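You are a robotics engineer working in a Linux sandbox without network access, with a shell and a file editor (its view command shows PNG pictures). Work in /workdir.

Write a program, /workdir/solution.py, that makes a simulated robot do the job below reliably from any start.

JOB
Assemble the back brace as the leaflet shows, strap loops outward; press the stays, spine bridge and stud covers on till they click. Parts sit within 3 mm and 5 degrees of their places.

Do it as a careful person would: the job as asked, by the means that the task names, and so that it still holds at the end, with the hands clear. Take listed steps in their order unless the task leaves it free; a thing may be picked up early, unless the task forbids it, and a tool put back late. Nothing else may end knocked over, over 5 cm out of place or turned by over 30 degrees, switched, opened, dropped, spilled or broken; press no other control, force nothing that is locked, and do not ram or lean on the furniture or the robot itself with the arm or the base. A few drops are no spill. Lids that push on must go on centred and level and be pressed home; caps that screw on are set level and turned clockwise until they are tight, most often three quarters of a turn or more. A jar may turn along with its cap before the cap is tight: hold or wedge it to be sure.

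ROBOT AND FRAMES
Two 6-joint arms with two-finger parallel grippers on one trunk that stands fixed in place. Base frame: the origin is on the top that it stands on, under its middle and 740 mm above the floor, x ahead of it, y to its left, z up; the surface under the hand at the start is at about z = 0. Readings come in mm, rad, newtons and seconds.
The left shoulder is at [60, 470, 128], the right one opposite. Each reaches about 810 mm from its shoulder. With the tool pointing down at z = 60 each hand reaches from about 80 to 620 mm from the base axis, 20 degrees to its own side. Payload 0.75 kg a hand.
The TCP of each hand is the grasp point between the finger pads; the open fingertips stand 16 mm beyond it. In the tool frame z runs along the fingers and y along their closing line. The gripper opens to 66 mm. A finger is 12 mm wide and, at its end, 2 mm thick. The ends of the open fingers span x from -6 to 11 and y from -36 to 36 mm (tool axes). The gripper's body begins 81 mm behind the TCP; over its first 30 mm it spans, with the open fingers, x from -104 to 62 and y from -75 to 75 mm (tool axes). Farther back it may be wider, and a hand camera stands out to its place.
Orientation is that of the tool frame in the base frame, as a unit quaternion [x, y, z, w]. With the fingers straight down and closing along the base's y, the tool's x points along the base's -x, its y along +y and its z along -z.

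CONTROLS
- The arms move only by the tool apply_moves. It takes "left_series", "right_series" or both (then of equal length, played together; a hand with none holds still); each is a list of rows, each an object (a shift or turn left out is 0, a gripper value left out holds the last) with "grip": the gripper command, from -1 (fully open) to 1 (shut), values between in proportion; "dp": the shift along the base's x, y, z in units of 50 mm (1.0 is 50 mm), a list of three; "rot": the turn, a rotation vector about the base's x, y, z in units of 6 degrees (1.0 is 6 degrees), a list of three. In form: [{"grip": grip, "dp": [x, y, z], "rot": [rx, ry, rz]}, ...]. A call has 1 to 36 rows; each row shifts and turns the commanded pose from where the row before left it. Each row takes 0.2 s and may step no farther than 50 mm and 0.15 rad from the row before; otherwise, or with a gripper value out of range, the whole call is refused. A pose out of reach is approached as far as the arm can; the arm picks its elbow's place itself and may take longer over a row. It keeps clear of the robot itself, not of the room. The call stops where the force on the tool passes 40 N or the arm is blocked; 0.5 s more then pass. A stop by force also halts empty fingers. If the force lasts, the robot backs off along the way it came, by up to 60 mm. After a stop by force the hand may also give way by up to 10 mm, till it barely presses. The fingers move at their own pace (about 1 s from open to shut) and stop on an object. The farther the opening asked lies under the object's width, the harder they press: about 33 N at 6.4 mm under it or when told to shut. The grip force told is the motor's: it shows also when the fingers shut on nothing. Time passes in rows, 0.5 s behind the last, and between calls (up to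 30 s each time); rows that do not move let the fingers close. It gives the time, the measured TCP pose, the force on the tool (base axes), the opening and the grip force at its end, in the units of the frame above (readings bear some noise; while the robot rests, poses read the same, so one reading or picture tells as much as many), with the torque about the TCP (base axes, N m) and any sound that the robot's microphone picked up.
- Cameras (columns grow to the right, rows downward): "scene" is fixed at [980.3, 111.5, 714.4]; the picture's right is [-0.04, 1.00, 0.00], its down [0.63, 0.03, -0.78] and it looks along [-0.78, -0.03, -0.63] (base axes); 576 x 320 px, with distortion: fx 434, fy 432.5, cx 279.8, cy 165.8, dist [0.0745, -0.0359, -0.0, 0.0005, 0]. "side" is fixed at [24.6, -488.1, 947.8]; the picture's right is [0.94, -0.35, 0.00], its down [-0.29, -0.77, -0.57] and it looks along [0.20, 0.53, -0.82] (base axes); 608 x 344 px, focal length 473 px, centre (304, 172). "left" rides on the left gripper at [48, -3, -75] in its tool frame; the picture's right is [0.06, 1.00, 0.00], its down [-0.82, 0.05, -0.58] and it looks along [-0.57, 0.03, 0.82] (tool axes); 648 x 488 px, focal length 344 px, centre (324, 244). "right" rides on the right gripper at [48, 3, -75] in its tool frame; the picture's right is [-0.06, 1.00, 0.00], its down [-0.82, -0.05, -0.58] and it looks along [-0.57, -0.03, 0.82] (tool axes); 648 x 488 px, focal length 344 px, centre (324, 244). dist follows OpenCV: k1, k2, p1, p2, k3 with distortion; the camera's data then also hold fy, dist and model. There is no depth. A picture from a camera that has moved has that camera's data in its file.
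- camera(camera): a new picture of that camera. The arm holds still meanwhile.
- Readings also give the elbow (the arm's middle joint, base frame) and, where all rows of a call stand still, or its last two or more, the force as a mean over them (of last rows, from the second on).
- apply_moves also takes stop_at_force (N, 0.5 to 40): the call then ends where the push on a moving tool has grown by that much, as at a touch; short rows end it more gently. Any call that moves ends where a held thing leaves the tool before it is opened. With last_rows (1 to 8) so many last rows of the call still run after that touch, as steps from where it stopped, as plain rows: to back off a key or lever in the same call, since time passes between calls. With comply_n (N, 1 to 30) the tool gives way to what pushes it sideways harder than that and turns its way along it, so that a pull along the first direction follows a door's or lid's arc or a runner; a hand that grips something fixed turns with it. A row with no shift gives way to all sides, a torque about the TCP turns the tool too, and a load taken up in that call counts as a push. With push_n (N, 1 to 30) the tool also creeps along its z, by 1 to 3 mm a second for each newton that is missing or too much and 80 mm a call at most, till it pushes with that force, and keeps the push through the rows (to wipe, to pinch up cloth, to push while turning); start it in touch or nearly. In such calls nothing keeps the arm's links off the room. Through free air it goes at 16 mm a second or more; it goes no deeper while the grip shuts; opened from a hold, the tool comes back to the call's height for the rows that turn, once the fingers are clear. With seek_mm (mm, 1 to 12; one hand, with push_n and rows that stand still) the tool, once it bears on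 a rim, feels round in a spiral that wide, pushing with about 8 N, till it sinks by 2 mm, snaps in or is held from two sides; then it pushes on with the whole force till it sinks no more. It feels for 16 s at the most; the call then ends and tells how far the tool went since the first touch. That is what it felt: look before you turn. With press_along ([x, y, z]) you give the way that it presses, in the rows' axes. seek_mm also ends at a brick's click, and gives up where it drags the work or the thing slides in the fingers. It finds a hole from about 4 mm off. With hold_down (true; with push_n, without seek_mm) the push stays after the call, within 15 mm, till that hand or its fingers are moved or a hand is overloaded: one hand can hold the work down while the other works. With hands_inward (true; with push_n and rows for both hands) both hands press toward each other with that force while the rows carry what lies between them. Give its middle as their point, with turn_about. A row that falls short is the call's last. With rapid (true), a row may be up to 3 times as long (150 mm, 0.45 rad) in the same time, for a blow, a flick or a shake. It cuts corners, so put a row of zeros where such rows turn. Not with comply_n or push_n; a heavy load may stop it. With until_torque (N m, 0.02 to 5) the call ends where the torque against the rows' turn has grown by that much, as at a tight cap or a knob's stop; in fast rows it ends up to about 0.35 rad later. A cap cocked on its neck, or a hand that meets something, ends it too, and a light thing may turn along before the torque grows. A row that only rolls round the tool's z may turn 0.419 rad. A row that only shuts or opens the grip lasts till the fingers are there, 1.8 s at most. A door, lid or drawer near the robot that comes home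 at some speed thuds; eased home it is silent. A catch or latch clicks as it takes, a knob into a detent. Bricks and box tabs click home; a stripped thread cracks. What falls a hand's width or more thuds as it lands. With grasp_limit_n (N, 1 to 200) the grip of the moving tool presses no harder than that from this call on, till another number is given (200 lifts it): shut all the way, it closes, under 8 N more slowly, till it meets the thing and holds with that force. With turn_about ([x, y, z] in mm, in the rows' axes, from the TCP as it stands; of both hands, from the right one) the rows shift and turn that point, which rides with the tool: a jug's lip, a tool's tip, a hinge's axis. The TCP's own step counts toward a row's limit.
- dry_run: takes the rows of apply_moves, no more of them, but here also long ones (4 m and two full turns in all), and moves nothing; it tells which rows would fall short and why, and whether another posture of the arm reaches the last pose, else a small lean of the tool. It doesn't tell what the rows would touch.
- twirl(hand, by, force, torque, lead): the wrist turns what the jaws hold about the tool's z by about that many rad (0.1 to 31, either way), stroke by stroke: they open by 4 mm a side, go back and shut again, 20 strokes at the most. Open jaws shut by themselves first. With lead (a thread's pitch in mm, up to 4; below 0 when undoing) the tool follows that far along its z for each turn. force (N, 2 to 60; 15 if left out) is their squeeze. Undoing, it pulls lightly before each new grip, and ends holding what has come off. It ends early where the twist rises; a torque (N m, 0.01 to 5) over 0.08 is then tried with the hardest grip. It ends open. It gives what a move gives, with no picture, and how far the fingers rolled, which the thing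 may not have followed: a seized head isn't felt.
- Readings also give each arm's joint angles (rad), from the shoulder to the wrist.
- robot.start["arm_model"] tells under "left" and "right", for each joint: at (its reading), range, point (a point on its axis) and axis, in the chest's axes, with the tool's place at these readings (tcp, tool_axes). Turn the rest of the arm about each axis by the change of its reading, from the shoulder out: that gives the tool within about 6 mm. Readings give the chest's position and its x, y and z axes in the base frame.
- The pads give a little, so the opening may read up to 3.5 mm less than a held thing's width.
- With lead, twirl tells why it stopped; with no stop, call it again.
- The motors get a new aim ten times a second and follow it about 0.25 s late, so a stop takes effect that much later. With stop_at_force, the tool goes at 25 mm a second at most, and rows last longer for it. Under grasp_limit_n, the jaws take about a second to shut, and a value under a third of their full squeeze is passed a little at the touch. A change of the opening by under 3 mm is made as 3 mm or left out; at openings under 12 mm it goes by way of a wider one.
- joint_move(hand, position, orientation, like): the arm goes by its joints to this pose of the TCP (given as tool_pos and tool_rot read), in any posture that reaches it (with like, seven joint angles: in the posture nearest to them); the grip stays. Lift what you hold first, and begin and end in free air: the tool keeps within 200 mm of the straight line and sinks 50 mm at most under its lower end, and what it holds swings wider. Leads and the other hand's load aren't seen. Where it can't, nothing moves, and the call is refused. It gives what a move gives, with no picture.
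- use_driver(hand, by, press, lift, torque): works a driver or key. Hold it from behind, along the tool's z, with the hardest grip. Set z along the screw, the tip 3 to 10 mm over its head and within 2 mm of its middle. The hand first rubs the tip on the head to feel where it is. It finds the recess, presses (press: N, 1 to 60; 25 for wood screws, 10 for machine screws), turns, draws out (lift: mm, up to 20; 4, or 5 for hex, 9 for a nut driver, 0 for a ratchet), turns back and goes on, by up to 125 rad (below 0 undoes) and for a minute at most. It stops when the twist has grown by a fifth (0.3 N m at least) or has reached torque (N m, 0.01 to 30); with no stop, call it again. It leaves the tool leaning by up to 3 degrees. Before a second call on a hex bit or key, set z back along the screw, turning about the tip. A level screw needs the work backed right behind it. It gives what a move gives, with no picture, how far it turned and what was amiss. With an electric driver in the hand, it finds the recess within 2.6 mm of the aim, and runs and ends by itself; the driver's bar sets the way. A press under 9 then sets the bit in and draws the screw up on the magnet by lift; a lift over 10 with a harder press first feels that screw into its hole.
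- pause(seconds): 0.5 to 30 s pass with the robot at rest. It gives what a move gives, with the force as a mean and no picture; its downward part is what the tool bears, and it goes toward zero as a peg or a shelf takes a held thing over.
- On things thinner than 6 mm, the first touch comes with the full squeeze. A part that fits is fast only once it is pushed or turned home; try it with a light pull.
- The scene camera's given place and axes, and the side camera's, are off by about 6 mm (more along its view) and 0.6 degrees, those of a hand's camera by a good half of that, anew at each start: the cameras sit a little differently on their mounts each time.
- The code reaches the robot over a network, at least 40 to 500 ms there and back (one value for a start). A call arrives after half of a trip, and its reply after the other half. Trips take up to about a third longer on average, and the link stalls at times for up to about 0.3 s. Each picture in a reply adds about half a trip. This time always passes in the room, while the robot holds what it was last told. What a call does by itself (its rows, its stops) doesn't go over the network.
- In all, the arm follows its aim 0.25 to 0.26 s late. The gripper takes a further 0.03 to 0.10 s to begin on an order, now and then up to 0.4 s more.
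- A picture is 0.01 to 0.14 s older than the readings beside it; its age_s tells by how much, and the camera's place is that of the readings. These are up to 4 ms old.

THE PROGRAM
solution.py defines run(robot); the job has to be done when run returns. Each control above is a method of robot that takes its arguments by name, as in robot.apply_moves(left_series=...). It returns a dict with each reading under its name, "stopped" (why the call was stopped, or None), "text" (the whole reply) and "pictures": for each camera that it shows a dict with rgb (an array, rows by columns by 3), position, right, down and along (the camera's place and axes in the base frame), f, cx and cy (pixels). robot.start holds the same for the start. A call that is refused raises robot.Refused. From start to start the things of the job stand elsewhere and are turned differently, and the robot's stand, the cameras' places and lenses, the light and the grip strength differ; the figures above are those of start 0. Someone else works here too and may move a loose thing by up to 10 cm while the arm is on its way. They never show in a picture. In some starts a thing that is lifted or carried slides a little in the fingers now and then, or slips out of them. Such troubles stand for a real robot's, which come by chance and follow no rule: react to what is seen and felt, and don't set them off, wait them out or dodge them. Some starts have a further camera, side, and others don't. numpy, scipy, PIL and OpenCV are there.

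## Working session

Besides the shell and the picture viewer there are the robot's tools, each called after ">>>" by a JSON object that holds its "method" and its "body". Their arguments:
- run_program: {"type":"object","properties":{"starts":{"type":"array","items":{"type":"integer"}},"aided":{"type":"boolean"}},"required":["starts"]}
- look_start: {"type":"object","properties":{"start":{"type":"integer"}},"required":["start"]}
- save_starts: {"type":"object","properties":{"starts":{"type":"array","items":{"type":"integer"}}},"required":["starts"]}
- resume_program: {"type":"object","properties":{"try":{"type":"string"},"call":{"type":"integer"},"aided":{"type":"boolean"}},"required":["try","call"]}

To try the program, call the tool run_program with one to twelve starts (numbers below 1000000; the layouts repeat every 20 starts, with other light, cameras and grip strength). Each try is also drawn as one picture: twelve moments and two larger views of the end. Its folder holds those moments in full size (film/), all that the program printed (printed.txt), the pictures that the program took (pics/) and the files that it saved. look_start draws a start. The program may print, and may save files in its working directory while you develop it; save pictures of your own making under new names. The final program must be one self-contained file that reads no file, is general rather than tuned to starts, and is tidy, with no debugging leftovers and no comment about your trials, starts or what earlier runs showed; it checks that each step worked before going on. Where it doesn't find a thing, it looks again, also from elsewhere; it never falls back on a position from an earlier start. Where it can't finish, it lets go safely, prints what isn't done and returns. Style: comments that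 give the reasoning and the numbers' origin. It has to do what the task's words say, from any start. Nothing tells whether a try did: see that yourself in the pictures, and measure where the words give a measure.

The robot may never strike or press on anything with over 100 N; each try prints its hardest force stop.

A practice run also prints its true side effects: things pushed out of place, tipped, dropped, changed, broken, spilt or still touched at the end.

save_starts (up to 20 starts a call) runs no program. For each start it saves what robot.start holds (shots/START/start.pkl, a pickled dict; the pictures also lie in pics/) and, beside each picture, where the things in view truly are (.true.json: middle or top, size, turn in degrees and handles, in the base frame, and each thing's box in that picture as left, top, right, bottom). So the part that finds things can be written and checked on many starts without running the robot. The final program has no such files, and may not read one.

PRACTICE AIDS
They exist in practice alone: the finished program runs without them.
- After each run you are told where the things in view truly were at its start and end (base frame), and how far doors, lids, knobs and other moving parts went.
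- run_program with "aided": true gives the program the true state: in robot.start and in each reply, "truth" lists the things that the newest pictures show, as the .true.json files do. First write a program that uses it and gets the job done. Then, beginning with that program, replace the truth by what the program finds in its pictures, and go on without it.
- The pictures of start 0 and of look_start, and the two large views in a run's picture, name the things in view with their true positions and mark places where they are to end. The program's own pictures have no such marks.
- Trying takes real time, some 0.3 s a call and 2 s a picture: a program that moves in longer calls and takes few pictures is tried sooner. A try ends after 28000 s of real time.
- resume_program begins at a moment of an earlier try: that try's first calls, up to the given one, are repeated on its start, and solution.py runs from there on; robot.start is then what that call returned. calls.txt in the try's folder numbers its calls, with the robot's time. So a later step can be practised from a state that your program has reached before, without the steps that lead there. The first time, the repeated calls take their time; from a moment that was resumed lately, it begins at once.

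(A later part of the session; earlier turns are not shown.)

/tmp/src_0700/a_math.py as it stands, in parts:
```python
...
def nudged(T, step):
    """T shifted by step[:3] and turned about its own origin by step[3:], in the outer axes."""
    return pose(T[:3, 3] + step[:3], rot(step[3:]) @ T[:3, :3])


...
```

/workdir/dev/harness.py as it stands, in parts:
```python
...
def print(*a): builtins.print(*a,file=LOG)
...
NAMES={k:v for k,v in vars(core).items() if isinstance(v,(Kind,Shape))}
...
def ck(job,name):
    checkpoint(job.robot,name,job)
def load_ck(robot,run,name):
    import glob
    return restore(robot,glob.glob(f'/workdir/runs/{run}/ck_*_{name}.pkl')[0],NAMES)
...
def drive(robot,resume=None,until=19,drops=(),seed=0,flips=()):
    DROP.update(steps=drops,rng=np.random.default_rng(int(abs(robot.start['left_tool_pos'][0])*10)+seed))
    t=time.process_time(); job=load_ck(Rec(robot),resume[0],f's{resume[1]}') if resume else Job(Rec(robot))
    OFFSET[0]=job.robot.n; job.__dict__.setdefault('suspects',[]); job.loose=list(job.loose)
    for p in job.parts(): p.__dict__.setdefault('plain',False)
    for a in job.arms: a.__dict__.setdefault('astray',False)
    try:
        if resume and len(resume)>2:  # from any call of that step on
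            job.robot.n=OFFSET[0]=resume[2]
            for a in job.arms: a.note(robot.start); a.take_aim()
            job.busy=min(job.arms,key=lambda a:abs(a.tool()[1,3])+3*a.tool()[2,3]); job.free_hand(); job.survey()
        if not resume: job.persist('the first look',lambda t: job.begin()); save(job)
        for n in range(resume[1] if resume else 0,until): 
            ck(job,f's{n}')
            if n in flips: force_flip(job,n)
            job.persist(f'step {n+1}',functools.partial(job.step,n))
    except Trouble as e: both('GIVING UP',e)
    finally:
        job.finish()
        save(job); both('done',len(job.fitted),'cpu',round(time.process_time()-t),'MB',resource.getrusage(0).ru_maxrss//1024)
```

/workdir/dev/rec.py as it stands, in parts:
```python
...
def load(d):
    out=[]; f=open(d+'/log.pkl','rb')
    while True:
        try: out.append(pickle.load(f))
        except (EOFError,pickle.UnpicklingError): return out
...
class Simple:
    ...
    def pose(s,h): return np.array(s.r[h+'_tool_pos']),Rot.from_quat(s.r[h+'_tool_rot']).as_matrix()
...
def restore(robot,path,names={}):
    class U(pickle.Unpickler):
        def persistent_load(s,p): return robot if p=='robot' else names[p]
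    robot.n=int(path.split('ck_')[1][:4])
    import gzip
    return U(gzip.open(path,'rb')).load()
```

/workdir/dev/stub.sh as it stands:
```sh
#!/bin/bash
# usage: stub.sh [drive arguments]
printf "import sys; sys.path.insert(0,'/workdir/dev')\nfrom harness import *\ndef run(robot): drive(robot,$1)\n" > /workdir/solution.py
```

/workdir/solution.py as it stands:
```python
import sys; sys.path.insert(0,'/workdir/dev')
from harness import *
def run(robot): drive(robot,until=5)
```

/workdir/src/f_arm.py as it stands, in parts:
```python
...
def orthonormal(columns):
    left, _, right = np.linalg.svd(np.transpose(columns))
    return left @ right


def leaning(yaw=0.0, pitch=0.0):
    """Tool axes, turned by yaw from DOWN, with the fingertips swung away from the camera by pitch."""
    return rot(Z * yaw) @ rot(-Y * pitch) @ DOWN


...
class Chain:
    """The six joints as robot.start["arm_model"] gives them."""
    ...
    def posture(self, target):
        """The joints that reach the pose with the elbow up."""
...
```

```bash
cd /workdir; cat > /tmp/t.py <<'E'
import sys,glob,re,collections; sys.path.insert(0,'/workdir/dev')
from rec import load
C=collections.Counter(); ex={}
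for d in sorted(glob.glob('/workdir/runs/0[2-4]*/log.pkl')):
    try: L=load(d[:-8])
    except Exception as e: continue
    for i,(n,kw,r) in enumerate(L):
        if n=='start': continue
        for l in r.get('text','').split('\n'):
            k=re.sub(r'-?\d+\.?\d*','#',l)[:170]
            if l.startswith('truth') or 'middle' in l: continue
            C[k]+=1; ex.setdefault(k,(d.split('/')[-2],i))
for k,c in C.most_common(): print(c,k,ex[k])
E
python /tmp/t.py | cut -c1-260 | head -70
```

```text
32184 t: # ('020_start0', 1)
32184 left_tool_pos: [#, #, #] ('020_start0', 1)
32184 left_tool_rot: [#, #, #, #] ('020_start0', 1)
32184 left_force: [#, #, #] ('020_start0', 1)
32184 left_ft_torque: [#, #, #] ('020_start0', 1)
32184 left_grip_width: # ('020_start0', 1)
32184 left_grip_force: # ('020_start0', 1)
32184 left_joint angles: [#, #, #, #, #, #, #] ('020_start0', 1)
32184 left_elbow: [#, #, #] ('020_start0', 1)
32184 right_tool_pos: [#, #, #] ('020_start0', 1)
32184 right_tool_rot: [#, #, #, #] ('020_start0', 1)
32184 right_force: [#, #, #] ('020_start0', 1)
32184 right_ft_torque: [#, #, #] ('020_start0', 1)
32184 right_grip_width: # ('020_start0', 1)
32184 right_grip_force: # ('020_start0', 1)
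32184 right_joint angles: [#, #, #, #, #, #, #] ('020_start0', 1)
32184 right_elbow: [#, #, #] ('020_start0', 1)
32184 chest position: [#, #, #] ('020_start0', 1)
32184 chest axes: [[#, #, #], [#, #, #], [#, #, #]] ('020_start0', 1)
19886 left joints allow a turn about the tool's z of: [#, #] ('020_start0', 2)
12036 right joints allow a turn about the tool's z of: [#, #] ('020_start0', 1)
9420 left_mean force: [#, #, #] ('020_start0', 4)
9420 right_mean force: [#, #, #] ('020_start0', 4)
6614 taken ('022_start0', 6)
1846 stops so far: #, the hardest at # N ('024_start11', 413)
222 heard: snap ('022_start0', 102)
24 stopped in row # (left hand): the force on the tool passed its limit at # N (the readings are from after the stop); the commanded pose is now the measured one ('028_start3', 50)
8 stopped in row # (left hand): the held thing left the tool; the commanded pose is now the measured one ('030_start7', 121)
3 stopped in row # (right hand): the force on the tool passed its limit at # N (the readings are from after the stop); the commanded pose is now the measured one ('024_start11', 413)
3 left hand out of reach, approached as far as the arm can: row # (row #: the arm is stretched; short by # mm and # rad) ('038_start53', 344)
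2 stopped in row # (right hand): the held thing left the tool; the commanded pose is now the measured one ('030_start8', 728)
2 left hand out of reach, approached as far as the arm can: row # (row #: joint # at its end (# is at the shoulder); short by # mm and # rad) ('035_start19', 129)
2 the right wrist leant on something, up to # N ('038_start52', 611)
1 left hand out of reach, approached as far as the arm can: row # (row #: the arm would meet the robot's body; short by # mm and # rad) ('024_start5', 405)
1 right hand out of reach, approached as far as the arm can: row # (row #: joint # at its end (# is at the shoulder); short by # mm and # rad) ('027_start1', 712)
```

```bash
cd /workdir; cat > /tmp/t.py <<'E'
import sys,glob,re,collections; sys.path.insert(0,'/workdir/dev')
from harness import *
class R: n=0
for d in sorted(glob.glob('/workdir/runs/03[0-9]_*')):
    fs=sorted(glob.glob(d+'/ck_*_s*.pkl'))
    if len(fs)<10: continue
    out=[]
    for f in fs:
        try: job=restore(R(),f,NAMES)
        except Exception as e: continue
        out.append([(a.drift*1000) for a in job.arms])
    if not out: continue
    out=np.array(out)
    print(d[-11:],'L',np.abs(out[:,0]).max(1).round().astype(int),'R',np.abs(out[:,1]).max(1).round().astype(int), out[-1].round().astype(int).tolist())
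E
python /tmp/t.py | cut -c1-260 | head -70
```

```text
/030_start6 L [4 2 2 4 3 3 4 4 5 4 4 4 4 4 4 4 6 6 6] R [3 5 3 4 4 2 2 3 2 3 3 2 3 4 8 7 5 5 3] [[1, 1, -3, 1, 6, 3], [0, -3, 3, 2, 1, -3]]
/030_start8 L [5 2 3 1 5 3 5 5 3 3 3 4 4 4 7 6 7 6 5] R [4 5 6 6 5 5 5 5 5 5 5 7 6 4 2 3 2 2 2] [[-4, -2, 3, -1, -2, -5], [2, -1, 1, -1, 1, 2]]
034_start17 L [4 4 2 5 5 4 2 2 4 3 2 3 3 4 1 4 3 4] R [4 3 3 2 5 3 1 2 3 3 2 3 2 2 1 3 5 8] [[0, 3, -3, -3, 1, 4], [-2, -8, 1, 2, 2, 0]]
034_start18 L [3 1 3 6 4 4 3 2 1 4 2 4 4 4 6 6 3 8 4] R [3 4 4 4 4 4 5 2 2 2 2 3 1 2 3 3 3 4 7] [[-1, -4, 3, 0, 1, -1], [0, -3, 7, 2, -4, -3]]
034_start19 L [2 5 8 8 5 5 4 3 4 1 2 3 4 1 2 3 5 2 4] R [3 3 3 3 3 2 2 2 4 3 4 3 3 3 3 3 4 4 6] [[-1, 0, 2, -3, -4, 1], [-2, -5, 1, 0, -2, -6]]
/034_start7 L [3 2 5 3 4 4 4 6 4 4 3 4 5 6 1 4 5 4 3] R [2 3 3 4 4 6 7 3 5 5 5 2 2 2 1 3 5 6 4] [[1, -3, 2, -1, -1, 2], [-1, 1, -3, 0, 4, -4]]
038_start52 L [6 3 3 4 3 3 2 4 3 4 3 5 6 5 4 7 3 3 3] R [2 3 3 4 3 3 4 2 5 4 3 4 1 2 3 3 3 3 3] [[2, -1, -3, 2, 3, 1], [1, -1, -1, 0, 3, 1]]
```

```bash
cd /workdir; cat > /tmp/t.py <<'E'
import sys,glob,re,collections; sys.path.insert(0,'/workdir/dev')
from harness import *
from rec import load
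for d in sys.argv[1:]:
    L=load('/workdir/runs/'+d); st=L[0][2]
    if 'arm_model' not in st: continue
    for h in('left','right'):
        ch=Chain(st['arm_model'][h],np.array(st['chest position'])); aim=None; rec=[]
        for i,(n,kw,r) in enumerate(L):
            if n=='joint_move' and kw['hand']==h: aim=pose(kw['position'],Rotation.from_quat(kw['orientation']).as_matrix()); rec.append((i,None))
            elif n=='apply_moves' and h+'_series' in kw and aim is not None:
                rows=kw[h+'_series']
                for row in rows: aim=nudged(aim,np.r_[np.array(row.get('dp',[0,0,0]))*50,np.array(row.get('rot',[0,0,0]))*6*DEG])
                T=pose(r[h+'_tool_pos'],Rotation.from_quat(r[h+'_tool_rot']).as_matrix())
                if len(rows)>6 and not rows[-1] and abs(r[h+'_force'][2])<6: rec.append((i,gap(aim,T)))
        g=[x for x in rec if x[1] is not None]
        print(d,h,'jm',[x[0] for x in rec if x[1] is None])
        for k in range(0,len(g),25):
            m=np.median([x[1] for x in g[k:k+25]],0); print('   ',g[k][0],m[:3].round(1),(m[3:]/DEG).round(2))
E
python /tmp/t.py 034_start17 034_start18 034_start19 030_start6
```

```text
034_start17 left jm [1, 431, 594, 667, 1820, 1916]
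    3 [-0.  -1.3 11.1] [-1.29 -0.64 -0.07]
    416 [ 0.7 -0.6  8.9] [-1.32 -0.69  0.1 ]
    902 [ 0.7 -2.5  7.4] [-1.38 -0.86  0.07]
    1573 [ 0.5 -1.6  8.3] [-1.11 -0.76 -0.02]
    1913 [-0.4 -2.7  8.2] [-1.24 -0.68 -0.19]
    2656 [-0.2 -0.5  6. ] [-0.96 -0.68 -0.13]
034_start17 right jm [2, 326, 514, 742, 814, 887, 960, 1054, 1164, 2059]
    4 [-0.2  1.8  9.2] [ 1.15 -0.75  0.02]
    379 [-0.9  1.7  7.9] [ 0.9  -0.67  0.08]
    901 [0.3 2.1 7.7] [ 0.96 -0.74 -0.04]
    1286 [1.6 3.5 7.8] [ 1.26 -1.13  0.05]
    1638 [1.3 2.3 6.5] [ 1.08 -0.73  0.17]
    2153 [ 2.4  5.1 16.8] [ 1.63 -1.46 -0.1 ]
    2446 [ 2.7  4.7 12.5] [ 1.59 -0.86 -0.08]
034_start18 left jm [1, 294, 385, 542, 615, 723, 1219, 1313, 1484]
    3 [ 1.2 -1.7 10. ] [-1.17 -0.83  0.01]
    298 [ 0.8 -1.1  9.2] [-1.33 -0.91  0.05]
    688 [ 0.1 -1.4  7.4] [-1.01 -0.78 -0.04]
    1245 [-0.1 -1.5  7.6] [-1.17 -0.76  0.09]
034_start18 right jm [2, 462, 797, 896, 967, 1064, 1141, 1616]
    4 [2.3 1.  9.2] [ 1.2  -0.89  0.  ]
    527 [-0.4  1.4  2.8] [ 0.77 -0.67 -0.02]
    993 [1.3 2.7 7.6] [ 0.96 -0.79 -0.09]
    1522 [3.1 3.1 9.3] [ 1.14 -0.87 -0.15]
034_start19 left jm [1, 291, 383, 550, 622, 701, 1197, 1292, 1466, 1612]
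    3 [ 2.2 -3.2  9.9] [-1.1  -0.99  0.1 ]
    274 [ 0.5 -1.8  9.3] [-1.26 -0.83 -0.06]
    715 [ 0.2 -1.2  4.8] [-0.77 -0.71 -0.15]
    1296 [ 1.5 -1.7  6.7] [-0.97 -0.68 -0.06]
    1650 [-1.  -2.4  7.2] [-0.91 -0.66  0.02]
034_start19 right jm [2, 469, 778, 849, 920, 1015, 1119]
    4 [-0.1  2.4  9.7] [ 1.18 -0.79  0.12]
    763 [0.8 0.8 8.5] [ 1.2  -0.79  0.07]
    1133 [-0.2  2.2  6.4] [ 0.97 -0.62  0.02]
030_start6 left jm [1]
    3 [ 0.5 -2.   9.5] [-1.03 -0.62 -0.1 ]
    424 [ 0.5 -2.8  7.7] [-1.23 -0.71 -0.1 ]
030_start6 right jm [2]
    4 [ 1.1  3.5 10.3] [ 1.28 -0.96  0.13]
    381 [2.9 1.6 8.3] [ 0.84 -0.83 -0.13]
    936 [1.5 1.6 9.8] [ 1.25 -0.95 -0.17]
```

```bash
cd /workdir; cat > /tmp/t2.py <<'E'
import sys,glob,re,collections; sys.path.insert(0,'/workdir/dev')
from harness import *
from rec import load
d,h,a,b=sys.argv[1],sys.argv[2],int(sys.argv[3]),int(sys.argv[4])
L=load('/workdir/runs/'+d); st=L[0][2]
aim=None
for i,(n,kw,r) in enumerate(L):
    if n=='joint_move' and kw['hand']==h: aim=pose(kw['position'],Rotation.from_quat(kw['orientation']).as_matrix()); rows=[]
    elif n=='apply_moves' and h+'_series' in kw and aim is not None:
        rows=kw[h+'_series']
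        for row in rows: aim=nudged(aim,np.r_[np.array(row.get('dp',[0,0,0]))*50,np.array(row.get('rot',[0,0,0]))*6*DEG])
    else: continue
    T=pose(r[h+'_tool_pos'],Rotation.from_quat(r[h+'_tool_rot']).as_matrix()); g=gap(aim,T)
    if a<=i<=b: print(i,n[:5],len(rows),T[:3,3].round(),g[:3].round(1),(g[3:]/DEG).round(1),np.round(r[h+'_force']),r[h+'_grip_width'],r.get('heard') or '',(r['stopped'] or '')[:60])
E
python /tmp/t2.py 034_start17 right 2050 2200
```

```text
2050 apply 5 [ 42. 116.  29.] [3.4 3.5 4.6] [ 0.8 -0.3 -0.1] [-1.  1.  2.] 25.1  
2051 apply 3 [ 42. 116.  26.] [3.6 4.5 5.9] [ 1.1 -0.  -0.1] [-0. -1.  2.] 25.1  
2052 apply 3 [ 43. 117.  23.] [3.2 4.3 6.1] [ 0.9 -0.2 -0.2] [ 0. -0.  1.] 25.1  
2053 apply 2 [ 43. 117.  20.] [2.2 4.8 7.6] [ 1.2 -0.1  0.1] [-1. -1.  1.] 25.1  
2054 apply 1 [ 43. 116.  18.] [2.4 5.5 8.7] [ 1.4 -0.2  0.1] [-1. -6.  2.] 16.7  
2055 apply 5 [ 45. 116.  61.] [ 0.6  7.  27.5] [ 3.2 -0.2  0. ] [ 0.  0. -3.] 16.7  
2056 apply 35 [ 419. -106.   80.] [ 3.   1.5 16.3] [ 1.3 -1.5 -0.2] [ 5.  5. -2.] 25.5  
2057 apply 1 [ 419. -106.   80.] [ 3.5  1.5 16.3] [ 1.4 -1.6 -0.2] [ 4.  4. -0.] 0.0  
2058 apply 3 [ 417. -108.  104.] [ 5.5  3.1 21.5] [ 1.8 -2.2 -0.3] [-0.  0. -2.] 0.0  
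2059 joint 0 [ 417. -108.  105.] [ 3.2  3.6 10.3] [ 1.  -1.   0.2] [-3. -4. -0.] 0.0  
2060 apply 2 [ 417. -108.  105.] [ 3.6  3.2 10.7] [ 1.  -1.2  0. ] [-1. -3. -1.] 0.0  
2061 apply 1 [ 418. -108.  105.] [ 2.7  3.  10.3] [ 1. -1.  0.] [-0. -0.  1.] 6.1  
2062 apply 5 [ 419. -108.  160.] [ 3.6  2.2 23.1] [ 2.1 -2.  -0.7] [ 0.  0. -2.] 6.1  
2063 apply 8 [ 312. -153.  200.] [-4.   0.8 13.8] [ 1.3 -1.   0.5] [3. 4. 1.] 66.1  
2065 apply 5 [ 314. -232.  235.] [-1.8 -2.5  8.5] [ 0.8 -0.9 -0.1] [3. 4. 2.] 66.1  
2067 apply 6 [ 316. -343.  236.] [-1.6 -1.4  6.4] [ 0.7 -1.   0.3] [3. 2. 2.] 66.1  
2069 apply 6 [ 316. -452.  238.] [-0.9 -1.5  4. ] [ 0.1 -0.8 -0.2] [2. 1. 1.] 66.1  
2071 apply 6 [ 317. -562.  236.] [ 5.3 -1.   5.2] [-0.3 -1.1 -0. ] [-4.  1. -2.] 66.1  
2073 apply 16 [ 235. -398.  262.] [-1.5  0.1  2.4] [ 0.5 -0.7 -0.3] [ 4. -1.  2.] 66.1  
2097 apply 12 [ 309. -146.  204.] [1.5 4.1 7.4] [ 1.2 -0.9  0.5] [-3. -4. -2.] 66.1  
2099 apply 5 [ 313. -229.  234.] [-1.2 -1.4  8.6] [ 0.8 -0.8  0.1] [2. 2. 1.] 66.1  
2101 apply 6 [ 316. -339.  236.] [-2.3  0.2  5.3] [ 0.8 -0.8  0.2] [4. 3. 2.] 66.1  
2103 apply 6 [ 315. -447.  236.] [-0.6 -1.1  5.1] [ 0.2 -0.9  0.1] [4. 1. 2.] 66.1  
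2105 apply 6 [ 319. -556.  236.] [ 3.1 -2.3  5.6] [-0.1 -1.2 -0.1] [-3.  1. -2.] 66.1  
2107 apply 2 [ 320. -557.  237.] [-0.1  0.9  3.9] [-0.3 -0.6  0. ] [ 2. -0.  2.] 66.1  
2108 apply 1 [ 320. -557.  237.] [-0.   0.8  4. ] [-0.3 -0.6  0. ] [ 2. -0.  1.] 66.1  
2109 apply 18 [ 290. -133.  204.] [2.1 4.6 7.1] [ 1.5 -0.7 -0.2] [-3. -5. -2.] 66.1  
2111 apply 5 [ 292. -213.  235.] [ 2.1 -3.4  7.9] [ 0.8 -1.1 -0.1] [3. 5. 2.] 66.1  
2113 apply 6 [ 298. -326.  237.] [-0.4 -0.7  4.4] [ 0.6 -0.9  0.3] [4. 3. 2.] 66.1  
2115 apply 6 [ 298. -434.  236.] [-1.2 -1.2  3.9] [ 0.4 -0.8  0.1] [3. 1. 1.] 66.1  
2117 apply 6 [ 301. -543.  235.] [ 2.9 -1.8  5.5] [-0.3 -1.  -0.1] [-3.  1. -3.] 66.1  
2119 apply 16 [ 234. -399.  261.] [-1.   1.5  2.7] [ 0.3 -0.6  0. ] [2. 0. 2.] 66.1  
2143 apply 12 [ 277. -151.  204.] [1.8 5.1 7. ] [ 1.3 -0.7  0.4] [-3. -3. -2.] 66.1  
2145 apply 5 [ 280. -230.  234.] [ 1.6 -3.6  7.4] [ 1.  -0.8  0.1] [2. 4. 2.] 66.1  
2147 apply 6 [ 283. -342.  236.] [ 0.  -1.6  3.9] [ 0.8 -0.6 -0.1] [2. 2. 2.] 66.1  
2149 apply 6 [ 284. -453.  236.] [-0.8 -0.6  3.3] [ 0.1 -0.7  0. ] [3. 1. 2.] 66.1  
2151 apply 6 [ 287. -562.  235.] [ 2.8 -1.3  5.8] [-0.2 -1.1 -0.1] [-3.  2. -3.] 66.1  
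2153 apply 32 [185.  79.  89.] [2.5 5.1 9.4] [ 1.4 -0.2 -0.3] [-1. -4. -0.] 66.1  
2155 apply 2 [194.  93.  72.] [ 3.1  6.9 11.8] [ 1.6 -0.1  0.1] [-1. -8.  0.] 30.0  
2156 apply 3 [193.  93.  55.] [-1.4  4.2  5.8] [ 1.  -0.2  0.5] [-0.  1.  2.] 30.0  
2157 apply 1 [194.  95.  53.] [-0.8  7.1 11.8] [ 1.8 -0.3  0.2] [-0. -8. -0.] 30.0  
2158 apply 5 [193.  95.  39.] [-1.7  3.   5.5] [ 0.6  0.1 -0.3] [1. 1. 2.] 30.0  
2159 apply 3 [193.  94.  36.] [-0.3  3.8  6.7] [ 0.9 -0.1  0.1] [ 0. -1.  1.] 30.0  
2160 apply 3 [193.  94.  34.] [-0.3  4.3  6.4] [ 0.7 -0.2  0.2] [ 0. -1.  2.] 30.0  
2161 apply 3 [193.  94.  31.] [-0.3  5.2  7.4] [ 1.  -0.2  0. ] [ 0. -2.  1.] 30.0  
2162 apply 2 [193.  93.  28.] [-0.6  6.6  8.9] [ 1.3 -0.2  0.2] [-0. -4.  1.] 30.0  
2163 apply 2 [194.  95.  48.] [-0.8  7.6 27.3] [ 3.  -0.5  0.1] [ 0.  1. -3.] 30.0  
2164 apply 7 [193.  94.  40.] [-0.6  3.3  5.3] [ 0.8 -0.3  0.3] [0. 1. 1.] 30.0  
2165 apply 3 [193.  95.  37.] [-0.5  3.7  5.5] [ 0.9 -0.2  0.1] [1. 0. 2.] 30.0  
2166 apply 3 [193.  95.  35.] [-0.3  3.6  5.4] [ 0.9 -0.2  0.1] [-0.  0.  2.] 30.0  
2167 apply 3 [192.  95.  32.] [-0.1  3.8  5.5] [ 0.8 -0.2  0. ] [1. 1. 2.] 30.0  
2168 apply 3 [192.  95.  30.] [-0.   3.6  5.6] [0.8 0.  0.2] [-1.  1.  3.] 30.0  
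2169 apply 1 [192.  95.  29.] [0.5 3.5 5.9] [ 0.8 -0.2  0.2] [-0. -0.  6.] 16.7  
2170 apply 6 [193.  94.  66.] [ 2.3  7.2 28.5] [ 3.1 -0.6 -0.2] [-0.  0. -4.] 16.7  
2171 apply 29 [ 440. -136.   82.] [ 2.4  0.6 16.8] [ 1.6 -1.6 -0.1] [ 4.  4. -1.] 16.7  
2173 apply 1 [ 441. -135.   83.] [ 2.1  1.1 17.1] [ 1.4 -1.8  0.1] [ 4.  5. -0.] 16.7  
2174 apply 6 [ 441. -138.   72.] [0.1 4.6 3.3] [ 0.7 -0.3  0.1] [0. 0. 2.] 16.7  
2175 apply 3 [ 442. -137.   68.] [0.5 4.8 4.7] [ 0.5 -0.7  0.4] [-1. -0.  0.] 16.7  
2176 apply 3 [ 442. -137.   65.] [0.6 5.1 5.8] [ 0.7 -0.8  0.3] [-2. -1.  1.] 16.7  
2177 apply 2 [ 442. -136.   64.] [0.6 4.4 5.4] [ 0.7 -0.7  0.4] [-1. -1.  2.] 16.7  
2178 apply 2 [ 442. -136.   62.] [0.3 4.5 5.2] [ 0.7 -0.8  0.3] [-1. -1.  0.] 16.7  
2179 apply 3 [ 443. -136.   61.] [-0.4  4.   4.5] [ 0.5 -0.5  0.2] [1. 1. 2.] 16.7  
2180 apply 3 [ 443. -136.   60.] [-1.   3.4  3.4] [ 0.5 -0.5  0.3] [2. 1. 2.] 16.7  
2181 apply 3 [ 442. -136.   58.] [-1.1  2.9  2.9] [ 0.3 -0.3  0.4] [2. 0. 6.] 16.7  
2182 apply 3 [ 443. -135.   58.] [-1.8  2.2  1. ] [ 0.3 -0.2  0.3] [1. 1. 9.] 16.7  
2183 apply 3 [ 443. -135.   58.] [-2.5  1.6 -0.9] [0.  0.  0.3] [ 0.  0. 10.] 16.7  
2184 apply 7 [ 441. -136.   83.] [ 4.2  6.4 22.8] [ 2.  -2.   0.2] [ 1. -0. -3.] 16.7  
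2186 apply 1 [ 441. -136.   84.] [ 1.4  3.7 16.7] [ 1.7 -1.6  0.2] [ 6.  4. -0.] 16.7  
2187 apply 6 [ 441. -135.   72.] [0.4 3.  3.6] [ 0.4 -0.3  0.2] [0. 0. 2.] 16.7  
2188 apply 3 [ 440. -135.   69.] [1.2 2.4 4.2] [ 0.4 -0.4  0.1] [ 0. -1.  2.] 16.7  
2189 apply 3 [ 441. -135.   66.] [0.6 2.3 4.2] [ 0.4 -0.4  0.1] [0. 0. 2.] 16.7  
2190 apply 3 [ 440. -135.   64.] [1.3 2.7 4.5] [ 0.4 -0.4  0.1] [1. 1. 2.] 16.7  
2191 apply 3 [ 440. -135.   62.] [1.2 2.6 4.6] [ 0.4 -0.4  0.1] [-0. -0.  1.] 16.7  
2192 apply 3 [ 440. -135.   60.] [1.3 2.6 4.3] [ 0.3 -0.3  0.2] [1. 0. 3.] 16.7  
2193 apply 3 [ 440. -135.   58.] [1.  2.4 3.8] [ 0.3 -0.3  0.1] [-1. -1.  2.] 16.7  
2194 apply 3 [ 441. -134.   58.] [0.2 2.1 2.1] [ 0.1 -0.1  0.1] [0. 0. 4.] 16.7  
2195 apply 3 [ 441. -134.   58.] [-0.2  1.9  0.2] [ 0.3 -0.1  0.1] [-0.  0.  5.] 16.7  
2196 apply 3 [ 441. -134.   58.] [-0.7  1.4 -1.6] [ 0.1 -0.1  0.1] [-1.  1.  6.] 16.7  
2197 apply 8 [ 441. -135.   83.] [ 4.6  5.1 22.9] [ 1.9 -2.  -0.1] [-0.  0. -4.] 16.7  
2199 apply 1 [ 442. -135.   86.] [ 3.6  6.6 17.6] [ 1.9 -1.6  0.1] [-2. -2. -2.] 16.7  
2200 apply 6 [ 441. -134.   71.] [1.7 2.6 4.3] [ 0.5 -0.5 -0.1] [0. 0. 2.] 16.7  
```

```bash
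cd /workdir; cat > /tmp/a.py <<'E'
import sys,glob; sys.path.insert(0,'/workdir/dev')
from harness import *
class R: n=0
job=load_ck(R(),'044_start109','s0'); a=job.arms[1]
ns=sorted(int(f.split('/')[-1].split('_')[0]) for f in glob.glob('/workdir/runs/044_start109/pics/*_right.json'))
def tool(n):
    j=json.load(open(f'/workdir/runs/044_start109/pics/{n:03d}_right.json'))
    T=pose(j['position'],orthonormal([j[k] for k in('right','down','along')]))@inv(a.read_mount)
    return inv(a.base)@a.tool(a.chain.posture(T))
i=0
while i<len(ns)-4:
    if ns[i+4]-ns[i]==8:
        Ts=[tool(n) for n in ns[i:i+5]]
        if abs(Ts[4][1,3])>480:
            G=np.array([gap(T,pose((295,-y,z),leaning(90*DEG,p*DEG))) for T,(y,z,p) in zip(Ts,((110, 205, 8), (190, 235, 0), (300, 235, 0), (410, 235, 0), (520, 235, 0)))])
            G[:,:2]-=G[1:,:2].mean(0); G[:,3:]/=DEG
            print(ns[i],' | '.join(' '.join('%.1f'%v for v in g) for g in G[[0,2,4]])); i+=4
    i+=1
E
python /tmp/a.py
```

```text
556 -1.4 2.5 3.8 -0.1 -0.0 -0.0 | -0.4 0.7 5.7 0.4 -0.3 0.2 | 2.3 -1.1 4.1 -0.1 -0.2 0.2
584 -1.3 2.2 3.8 0.4 -0.2 -0.5 | -0.1 0.7 1.8 -0.2 -0.3 0.1 | 3.7 -1.1 3.8 -0.1 -0.3 0.2
898 -1.8 2.2 1.5 0.2 -0.4 0.1 | -1.4 2.8 3.6 0.2 -0.2 0.1 | 3.9 -2.1 0.6 -0.2 0.0 -0.1
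1181 -4.7 -0.4 0.6 -0.6 0.4 -0.1 | -0.2 0.9 1.9 -0.3 0.1 0.0 | 3.9 -0.8 2.7 -0.1 0.1 0.0
1220 -3.5 0.1 -0.2 -0.3 0.0 0.1 | 0.3 -1.1 2.9 -0.4 0.1 0.2 | 1.6 0.4 -4.3 0.1 1.6 -0.2
1315 -3.2 1.7 -0.4 -0.4 0.1 0.2 | -0.8 1.1 2.7 -0.3 0.0 0.1 | 1.7 -0.8 -5.5 0.1 1.5 0.0
1354 -1.9 1.4 1.1 -0.3 -0.1 -0.3 | -0.7 1.5 4.7 0.2 -0.3 0.0 | 0.8 -0.6 4.4 -0.3 -0.6 -0.0
1394 -4.0 0.5 1.3 -0.1 -0.0 -0.0 | -1.6 -0.0 3.7 0.1 -0.1 -0.1 | 5.0 -1.2 1.8 0.1 0.1 0.1
1435 -3.8 1.1 1.4 0.0 0.1 -0.1 | 0.1 1.0 2.7 -0.1 -0.3 0.2 | 1.3 -1.2 0.3 -0.0 0.1 0.1
1477 -1.6 2.3 1.9 0.0 -0.1 0.1 | -2.0 0.1 2.9 0.3 -0.4 -0.0 | 1.6 -1.2 2.8 0.0 -0.3 0.1
1558 -3.9 2.8 2.0 -0.4 0.1 0.2 | -0.7 0.5 4.7 0.3 -0.2 0.5 | 1.8 -1.8 -1.8 0.1 0.7 0.2
1600 -1.7 1.0 2.1 -0.1 0.1 -0.5 | -1.7 1.1 4.7 0.3 -0.3 -0.3 | 1.3 -1.1 -0.1 0.2 0.3 -0.1
1640 -1.4 0.2 2.2 -0.5 0.1 -0.2 | -0.3 0.3 4.2 0.2 -0.2 0.0 | 1.4 -0.2 -4.3 0.4 1.7 -0.0
1683 -2.8 1.2 0.7 -0.5 0.2 -0.6 | -0.2 -0.1 4.9 0.1 -0.4 0.1 | 2.5 -1.1 3.9 -0.3 -0.7 -0.3
1723 -3.9 1.3 2.0 0.3 -0.2 -0.1 | -1.7 -0.4 4.6 0.2 -0.5 0.1 | 3.0 -2.0 2.1 -0.0 -0.1 0.1
```

```bash
cd /workdir; cat > /tmp/t.py <<'E'
import sys,glob,re,collections; sys.path.insert(0,'/workdir/dev')
from harness import *
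class R: n=0
for d in sorted(glob.glob('/workdir/runs/03[0-9]_*')+glob.glob('/workdir/runs/047*')):
    fs=sorted(glob.glob(d+'/ck_*_s*.pkl'))
    if len(fs)<5: continue
    out=[]
    for f in fs:
        try: job=restore(R(),f,NAMES)
        except Exception as e: continue
        out.append([(a.friction/FRICTION) for a in job.arms])
    if not out: continue
    out=np.array(out)
    for k in (0,1): print(d[-11:],'LR'[k],'mean',out[:,k].mean(0).round(1),'min',out[:,k].min(0).round(1),'max',out[:,k].max(0).round(1))
E
python /tmp/t.py | cut -c1-260 | head -70
```

```text
/030_start6 L mean [0.9 0.9 1.2 0.7 0.8 1.1] min [0.7 0.6 1.  0.5 0.5 1. ] max [1.1 1.1 1.4 0.9 1.3 1.4]
/030_start6 R mean [0.8 0.9 1.2 0.9 0.7 1.1] min [0.6 0.6 1.1 0.7 0.5 0.8] max [0.9 1.  1.4 1.1 1.1 1.3]
/030_start8 L mean [1.  0.8 1.1 0.6 0.9 1. ] min [0.8 0.7 1.  0.5 0.5 0.8] max [1.2 1.1 1.3 0.7 1.7 1.2]
/030_start8 R mean [1.  0.8 1.3 0.8 0.7 0.9] min [0.8 0.6 1.1 0.6 0.5 0.7] max [1.2 1.1 1.5 1.  1.4 1.2]
/030_start9 L mean [1.2 0.7 1.1 0.6 1.  0.9] min [1.  0.5 0.8 0.5 0.6 0.6] max [1.4 0.9 1.4 0.6 1.3 1.3]
/030_start9 R mean [0.9 0.9 1.2 0.8 0.9 0.9] min [0.7 0.6 0.9 0.6 0.5 0.7] max [1.2 1.1 1.4 1.1 1.  1.2]
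034_start17 L mean [1.  0.7 1.2 0.7 0.9 1.4] min [0.6 0.5 1.  0.5 0.5 1.1] max [1.3 0.9 1.5 1.  1.2 1.8]
034_start17 R mean [0.9 0.8 1.1 0.6 0.8 1. ] min [0.6 0.5 1.  0.5 0.5 0.6] max [1.4 1.  1.3 0.8 1.3 1.4]
034_start18 L mean [0.9 0.8 1.2 0.6 0.9 1. ] min [0.6 0.6 0.9 0.5 0.5 0.8] max [1.2 1.  1.5 0.9 1.6 1.3]
034_start18 R mean [0.8 0.7 1.2 0.7 0.8 1. ] min [0.6 0.5 1.  0.5 0.5 0.7] max [0.9 0.9 1.4 0.9 1.3 1.2]
034_start19 L mean [0.9 0.8 1.1 0.6 0.8 1. ] min [0.6 0.6 0.8 0.5 0.5 0.7] max [1.2 1.1 1.5 0.8 1.3 1.4]
034_start19 R mean [1.1 0.7 1.2 0.6 0.8 1. ] min [0.6 0.5 1.  0.5 0.5 0.5] max [1.5 0.8 1.6 0.8 1.3 1.3]
/034_start7 L mean [0.9 0.8 1.2 0.6 0.7 1. ] min [0.5 0.6 0.9 0.5 0.5 0.5] max [1.2 1.1 1.4 0.7 1.1 1.6]
/034_start7 R mean [0.7 0.8 1.2 0.6 0.9 1.1] min [0.5 0.5 1.1 0.5 0.5 0.8] max [1.  0.9 1.5 0.8 1.4 1.3]
036_start17 L mean [0.6 0.7 1.  0.5 0.8 1.1] min [0.5 0.6 0.9 0.5 0.5 1. ] max [0.8 0.7 1.2 0.6 1.1 1.2]
036_start17 R mean [0.9 0.8 0.9 0.6 0.5 1. ] min [0.8 0.6 0.8 0.5 0.5 0.9] max [1.1 1.1 1.1 0.6 0.6 1. ]
038_start52 L mean [0.9 0.8 1.1 0.7 0.9 1.3] min [0.5 0.5 0.8 0.5 0.5 0.7] max [1.5 0.9 1.4 1.  1.5 1.7]
038_start52 R mean [0.9 0.7 1.2 0.7 1.1 1.2] min [0.7 0.5 0.9 0.5 0.5 0.7] max [1.3 0.9 1.7 0.9 1.9 1.6]
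47_start107 L mean [1.  0.9 1.3 0.7 0.9 1. ] min [1.  0.7 1.1 0.6 0.5 0.8] max [1.  1.  1.6 0.8 1.5 1.2]
47_start107 R mean [0.6 0.8 0.9 0.6 1.  0.8] min [0.5 0.8 0.9 0.5 0.8 0.6] max [0.6 0.9 1.  0.6 1.2 1.1]
47_start108 L mean [1.2 0.8 1.1 0.9 0.9 1.2] min [1.  0.7 1.  0.8 0.7 1. ] max [1.4 1.  1.2 0.9 1.2 1.2]
47_start108 R mean [0.9 0.8 1.3 1.  0.8 0.9] min [0.8 0.8 1.3 1.  0.8 0.9] max [0.9 0.8 1.3 1.  1.  0.9]
```

```bash
cd /workdir; python - <<'E'
s=open('dev/harness.py').read()
s=s.replace("""            ck(job,f's{n}')
""","""            ck(job,f's{n}'); print('   state',*[((a.drift*1000).round().astype(int),(a.friction/FRICTION).round(1)) for a in job.arms])
""")
open('dev/harness.py','w').write(s)
E
dev/stub.sh ""
```

```text
(no output)
```

>>> {"method": "run_program", "body": {"starts": [109], "aided": true}}

```text
start 109: the program ran to its end; ended at 1740 s after 1072 calls; force stops 0; side effects: none; picture: runs/048_start109/film.png
truly, at the start (base frame, mm): pulley carrier middle [367.0, -219.0, 23.0], turned 84.0 degrees; lace pulley middle [143.0, -129.0, 4.0], turned -14.0 degrees; lace pulley middle [211.0, -159.0, 13.0], turned -27.0 degrees; lace pulley middle [84.0, -77.0, 4.0], turned -124.0 degrees; pulley cover middle [350.0, -300.0, 16.0], turned 99.0 degrees; pulley carrier middle [405.0, 122.0, 24.0], turned -90.0 degrees; lace pulley middle [192.0, -222.0, 13.0], turned -170.0 degrees; lace pulley middle [79.0, -189.0, 4.0], turned -179.0 degrees; lace pulley middle [260.0, -215.0, 13.0], turned 126.0 degrees; pulley cover middle [405.0, -390.0, 24.0], turned -90.0 degrees; short stay middle [405.0, 276.0, 21.0], turned -90.0 degrees; long stay middle [405.0, 320.0, 21.0], turned -90.0 degrees; long stay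 middle [405.0, 232.0, 21.0], turned -90.0 degrees; short stay middle [405.0, 188.0, 21.0], turned -90.0 degrees; stud cover middle [247.0, 240.0, 15.0], turned 53.0 degrees; stud cover middle [253.0, 337.0, 15.0], turned -30.0 degrees
truly, at the end (base frame, mm): pulley carrier middle [380.0, -142.0, 20.0], turned -90.0 degrees; lace pulley middle [380.0, 46.0, 22.0], turned 31.0 degrees; lace pulley middle [349.0, 45.0, 22.0], turned -41.0 degrees; lace pulley middle [411.0, 45.0, 22.0], turned -3.0 degrees; pulley cover middle [381.0, 46.0, 25.0], turned -90.0 degrees; pulley carrier middle [380.0, 53.0, 20.0], turned 90.0 degrees; lace pulley middle [349.0, -133.0, 22.0], turned 162.0 degrees; lace pulley middle [411.0, -133.0, 22.0], turned 120.0 degrees; pulley cover middle [380.0, -134.0, 25.0], turned -90.0 degrees; short stay middle [380.0, 4.0, 17.0], turned -90.0 degrees; long stay middle [380.0, -28.0, 17.0], turned -90.0 degrees; long stay middle [380.0, -60.0, 17.0], turned -90.0 degrees; short stay middle [380.0, -92.0, 17.0], turned 90.0 degrees; stud cover middle [440.0, -134.0, 38.0], turned -7.0 degrees; stud cover middle [440.0, 46.0, 38.0], turned 13.0 degrees; stud cover middle [320.0, -134.0, 38.0], turned -134.0 degrees
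Step 3: the left arm is not where it was sent.
Step 3: the left arm is not where it was sent.
The brace is assembled.
done 19 cpu 115 MB 395
```

```bash
cd /workdir; grep state runs/048_start109/log.txt | sed 's/array//g' | cut -c1-200;  grep -A60 "^17 stud" runs/048_start109/log.txt | cut -c1-260
```

```text
   state (([-3, -2, -3,  2,  1, -5]), ([0.7, 0.8, 1.1, 0.6, 0.8, 0.6])) (([ 1, -1,  1, -1, -2,  0]), ([1.3, 0.8, 1. , 0.9, 1.1, 1.2]))
   state (([-5,  1, -1,  0,  1, -3]), ([0.7, 0.8, 1.1, 0.5, 0.5, 1.1])) (([ 1, -2,  2,  0, -2, -1]), ([1.2, 0.8, 1.3, 0.9, 1.4, 1.2]))
   state (([-4, -1,  4, -2, -5,  0]), ([0.9, 0.8, 1.3, 0.5, 0.5, 0.9])) (([ 2, -2,  1, -1,  0,  0]), ([1.3, 0.9, 1.3, 0.8, 1.5, 1.1]))
   state (([ 0,  0,  0,  1, -2,  1]), ([0.9, 0.6, 0.7, 0.5, 0.9, 1. ])) (([-1, -3,  1,  0,  0, -2]), ([1.2, 0.7, 1.3, 0.5, 0.8, 1.4]))
   state (([-1,  1,  2,  1, -3, -1]), ([0.7, 0.7, 1. , 0.5, 0.9, 0.9])) (([-2,  1,  2,  0, -2, -3]), ([1.1, 0.9, 1.2, 0.5, 0.8, 1.5]))
   state (([-1,  1,  2,  1, -3, -1]), ([0.7, 0.7, 1. , 0.5, 0.9, 0.9])) (([-1,  1,  4,  1, -2, -3]), ([1.1, 1. , 1.4, 0.5, 1. , 1.6]))
   state (([-1,  2,  4,  1, -6, -1]), ([0.6, 0.7, 1.2, 0.5, 1.1, 0.9])) (([ 0,  0,  3,  1, -1, -1]), ([1.3, 0.9, 1.4, 0.5, 0.5, 1.3]))
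   state (([-1,  1,  3,  1, -5, -2]), ([0.5, 0.7, 1.2, 0.5, 0.8, 0.8])) (([ 1, -2,  5, -1, -1,  2]), ([1.1, 0.9, 1.3, 0.6, 0.5, 1.5]))
   state (([ 0,  1,  4,  0, -3, -2]), ([0.5, 1. , 1. , 0.5, 0.5, 0.9])) (([ 1, -3,  4, -1,  0,  2]), ([1.2, 0.9, 1.3, 0.5, 0.5, 1.5]))
   state (([ 0,  0,  7,  1, -5, -3]), ([0.6, 1. , 1.3, 0.5, 1.1, 0.8])) (([ 1, -3,  4, -1,  0,  2]), ([1.2, 0.9, 1.3, 0.5, 0.5, 1.5]))
   state (([-1, -2,  8,  2, -5, -4]), ([0.5, 0.9, 1.5, 0.5, 1. , 0.6])) (([ 2, -4,  5, -1,  1,  3]), ([1.1, 0.9, 1.4, 0.5, 1.1, 0.9]))
   state (([-1, -2,  8,  2, -5, -4]), ([0.5, 0.9, 1.5, 0.5, 1. , 0.6])) (([ 2, -5,  6, -1, -1,  5]), ([1.1, 1. , 1. , 0.5, 0.7, 1. ]))
   state (([-1, -2,  8,  2, -5, -4]), ([0.5, 0.9, 1.5, 0.5, 1. , 0.6])) (([ 1, -6,  7, -1, -1,  4]), ([1.1, 1. , 1. , 0.5, 0.6, 1.1]))
   state (([-1, -2,  8,  2, -5, -4]), ([0.5, 0.9, 1.5, 0.5, 1. , 0.6])) (([ 1, -7,  9, -1, -3,  2]), ([1.1, 0.9, 1.2, 0.5, 0.8, 1.1]))
   state (([-2, -5,  8,  1, -3, -5]), ([0.7, 0.8, 1.4, 0.5, 0.8, 0.9])) (([-1, -7, 10, -1, -4,  5]), ([1.2, 1.1, 1.4, 0.7, 0.8, 1. ]))
   state (([-2, -5,  8,  1, -3, -5]), ([0.7, 0.8, 1.4, 0.5, 0.8, 0.9])) (([-2, -7, 10,  0, -4,  3]), ([1. , 1.1, 1.3, 0.7, 0.8, 0.9]))
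   state (([-3, -2,  8,  1, -5, -7]), ([0.9, 0.7, 1.4, 0.6, 1.1, 0.9])) (([-2, -9, 10,  0, -4,  2]), ([0.9, 1. , 1.5, 0.7, 0.8, 0.8]))
   state (([-2, -1,  9,  1, -5, -5]), ([0.9, 0.7, 1.4, 0.6, 0.8, 1.2])) (([-2, -9, 10,  0, -4,  2]), ([0.9, 1. , 1.5, 0.7, 0.8, 0.8]))
   state (([-3, -2, 13,  1, -5, -7]), ([0.5, 0.8, 1.4, 0.6, 0.9, 1.2])) (([-2, -9, 15,  0, -6,  2]), ([0.8, 1.1, 1.2, 0.5, 0.6, 0.8]))
17 stud cover [-133.  285.    9.] ('left', (0, 3.0, 0, 0), 3.0, False)
   lying #110 70 0.96 0.96 [-0.4 -0.7  0.  -0.1 -0.1  0. ] z 8.9
   down @936 z 12.2 F [ 0. -1.  2.] w 30.0 [ 0.2 -0.2 -0.3]   
   shut @937 z 11.7 F [ 1. -2.  3.] w 16.5    
   held #111 39 0.69 0.41 [-0.3 -0.3 -0.6  0.   4.  -0. ] z 26.5
   lowered 0.1 @949 z 3.5 F [ 0. -1.  6.] w 16.5    [[-0.2,0.3,-0.9],[-0.0,0.3,-0.1]]
17 stud cover [-246.   36.    0.] ('right', (0, 3.0, 0, 0), 3.0, True)
   lying #112 67 0.91 0.85 [-0.   0.2 -0.1  0.  -0.  -0. ] z -0.1
   down @964 z 3.2 F [-1. -3.  2.] w 29.8 [ 2.2  1.2 -0.3]   
   down @970 z 3.2 F [-0. -0.  1.] w 29.8 [ 1.1 -0.1 -0.2]   
   shut @971 z 1.9 F [-0. -2.  2.] w 16.5    
   held #113 38 0.74 0.47 [-1.5  0.5 -1.1 -0.1  6.5  0.1] z 63.5
   panel #113 93 0.97 0.98 [ 0.2 -0.2 -0.2  0.  -0.   0.1] z -0.2
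   lowered 0.3 @986 z 35.4 F [1. 1. 9.] w 16.5    [[0.9,-0.8,-9.2],[0.5,-0.9,-6.5],[0.5,-0.4,-4.9],[0.2,0.0,-3.7],[0.1,0.3,-1.4],[0.0,0.1,-0.3]]
   seated #114 73 0.92 0.83 [-0.1 -0.   0.4  0.1  0.  -0. ] z 32.4
   touch right (0, 12.5, 0, 0) 0.5 @1005 z 44.0 F [-0.  1. 12.] w 0.0    [[0.2,0.0,-4.4],[0.1,0.0,-2.6],[0.4,-0.1,-0.8],[0.2,-0.3,-0.7],[-0.2,-0.7,-0.6],[-0.2,-0.6,-0.5]]
   pushed @1010 z 42.7 F [ 2.  2. 28.] w 0.0 [-0.2 -0.4  0.8]  snap [[1.0,1.0,10.0,0.1,0.0,0.0],[1.0,2.0,15.0,0.1,-0.1,0.1],[-0.0,-2.0,18.0,0.3,0.0,0.3],[-0.0,-0.0,23.0,0.3,0.0,0.3],[2.0,2.0,28.0,-0.1,0.2,1.4]]
   state (array([-3, -2, 13,  1, -5, -7]), array([0.5, 0.8, 1.4, 0.6, 0.9, 1.2])) (array([-2, -9, 15,  0, -6,  2]), array([0.8, 1.1, 1.2, 0.5, 0.6, 0.8]))
18 stud cover [-128.  223.    9.] ('left', (0, 3.0, 0, 34), 6.8, True)
   lying #115 66 0.97 1.0 [-0.4 -1.3 -0.3  0.  -0.2 -0. ] z 8.6
   down @1024 z 14.3 F [-0. -0.  2.] w 30.0 [-1.8 -0.2  0.1]   
   shut @1025 z 14.2 F [ 1. -1.  2.] w 16.5    
   held #116 43 0.81 0.54 [ 0.3 -0.3 -0.2 -0.  -0.   0.1] z 67.5
   panel #116 22 1.0 1.0 [ 0.6  0.3  0.1 -0.  -0.  -0.1] z 0.1
   lowered 0.5 @1041 z 38.3 F [1. 0. 2.] w 16.5    [[1.8,1.8,-10.7],[1.4,2.6,-10.9],[1.2,1.3,-7.9],[1.0,1.3,-6.9],[0.7,1.6,-6.1],[0.1,0.3,-3.1],[0.1,0.2,-1.8],[0.2,0.2,-0.5]]
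   seated #117 67 0.91 0.88 [-0.4  0.   0.4 -0.   0.3  0. ] z 32.4
   touch right (0, 12.5, 0, 0) 0.5 @1061 z 44.0 F [-1. -2. 14.] w 0.0    [[0.8,0.5,-3.3],[0.6,0.1,-0.9],[0.5,-0.0,-0.7],[0.3,-0.1,-0.6],[0.0,-0.2,-0.5]]
   pushed @1066 z 42.8 F [-1. -2. 25.] w 0.0 [0.1 0.3 0.7]  snap [[1.0,0.0,12.0,0.0,-0.0,-0.1],[1.0,-1.0,15.0,-0.0,-0.0,0.0],[-1.0,-1.0,16.0,0.2,0.1,0.1],[-1.0,-1.0,21.0,0.5,0.4,0.2],[-1.0,-2.0,25.0,0.1,0.4,1.2]]
The brace is assembled.
done 19 cpu 115 MB 395
```

```bash
cd /workdir; cat > /tmp/t3.py <<'E'
import sys,glob,re,collections; sys.path.insert(0,'/workdir/dev')
from harness import *
from rec import load
d=sys.argv[1]
L=load('/workdir/runs/'+d); st=L[0][2]
for h in('left','right'):
  aim=None
  for i,(n,kw,r) in enumerate(L):
    if n=='joint_move' and kw['hand']==h: aim=pose(kw['position'],Rotation.from_quat(kw['orientation']).as_matrix()); rows=[]; print('jm',i)
    elif n=='apply_moves' and h+'_series' in kw and aim is not None:
        rows=kw[h+'_series']
        for row in rows: aim=nudged(aim,np.r_[np.array(row.get('dp',[0,0,0]))*50,np.array(row.get('rot',[0,0,0]))*6*DEG])
    else: continue
    T=pose(r[h+'_tool_pos'],Rotation.from_quat(r[h+'_tool_rot']).as_matrix()); g=gap(aim,T)
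    if abs(abs(T[1,3])-400)<12 and abs(T[2,3]-260)<12: print(h,i,r['t'],T[:3,3].round(),g[:3].round(1),(g[3:]/DEG).round(1),r['chest position'],r['chest axes'][0])
E
python /tmp/t3.py 048_start109
```

```text
jm 1
left 3 5.4 [228. 400. 264.] [1.4 2.2 0.6] [-0.3 -0.7  0. ] [-0.1, -0.0, 127.9] [1.0, 0.0, 0.0]
jm 226
jm 270
jm 2
right 4 7.5 [ 230. -400.  262.] [-2.  -2.9  1.8] [ 0.1 -0.5 -0. ] [-0.1, -0.0, 127.9] [1.0, 0.0, 0.0]
right 56 149.8 [ 212. -400.  263.] [-1.1  1.2  1.8] [ 0.4 -0.2 -0.1] [-0.1, -0.0, 127.9] [1.0, 0.0, 0.0]
right 110 238.7 [ 214. -399.  262.] [-1.5 -2.3  2.5] [ 0.2 -0.2 -0.7] [-0.1, -0.0, 127.9] [1.0, 0.0, 0.0]
right 178 346.2 [ 215. -401.  263.] [-2.9 -0.4  1.7] [ 0.1 -0.5 -0.5] [-0.1, -0.0, 127.9] [1.0, 0.0, 0.0]
right 251 454.8 [ 214. -400.  262.] [-2.6  1.8  1.7] [ 0.3 -0.3  0.1] [-0.1, -0.0, 127.9] [1.0, 0.0, 0.0]
right 295 525.5 [ 214. -399.  262.] [-1.6  0.8  2.4] [ 0.3 -0.5 -0.2] [-0.1, -0.0, 127.9] [1.0, 0.0, 0.0]
right 456 781.4 [ 212. -399.  265.] [ 0.4 -1.7  0.3] [ 0.1 -0.2 -0.7] [-0.1, -0.0, 127.9] [1.0, 0.0, 0.0]
right 531 906.0 [ 213. -399.  265.] [ 0.4 -1.8  0.7] [ 0.  -0.2  0. ] [-0.1, -0.0, 127.9] [1.0, 0.0, 0.0]
right 733 1213.8 [ 214. -400.  264.] [-1.3  1.8  0.5] [ 0.  -0.3  0.1] [-0.1, -0.0, 127.9] [1.0, 0.0, 0.0]
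right 823 1358.7 [ 211. -401.  268.] [ 1.7  0.6 -1.9] [-0.1 -0.2  0.3] [-0.1, -0.0, 127.9] [1.0, 0.0, 0.0]
right 1014 1647.6 [ 215. -399.  266.] [-1.  -0.7  2.2] [ 0.2 -0.5 -0.4] [-0.1, -0.0, 127.9] [1.0, 0.0, 0.0]
right 1072 1740.2 [ 211. -400.  266.] [ 2.5 -0.4  0.6] [ 0.1 -0.3 -0.5] [-0.1, -0.0, 127.9] [1.0, 0.0, 0.0]
```

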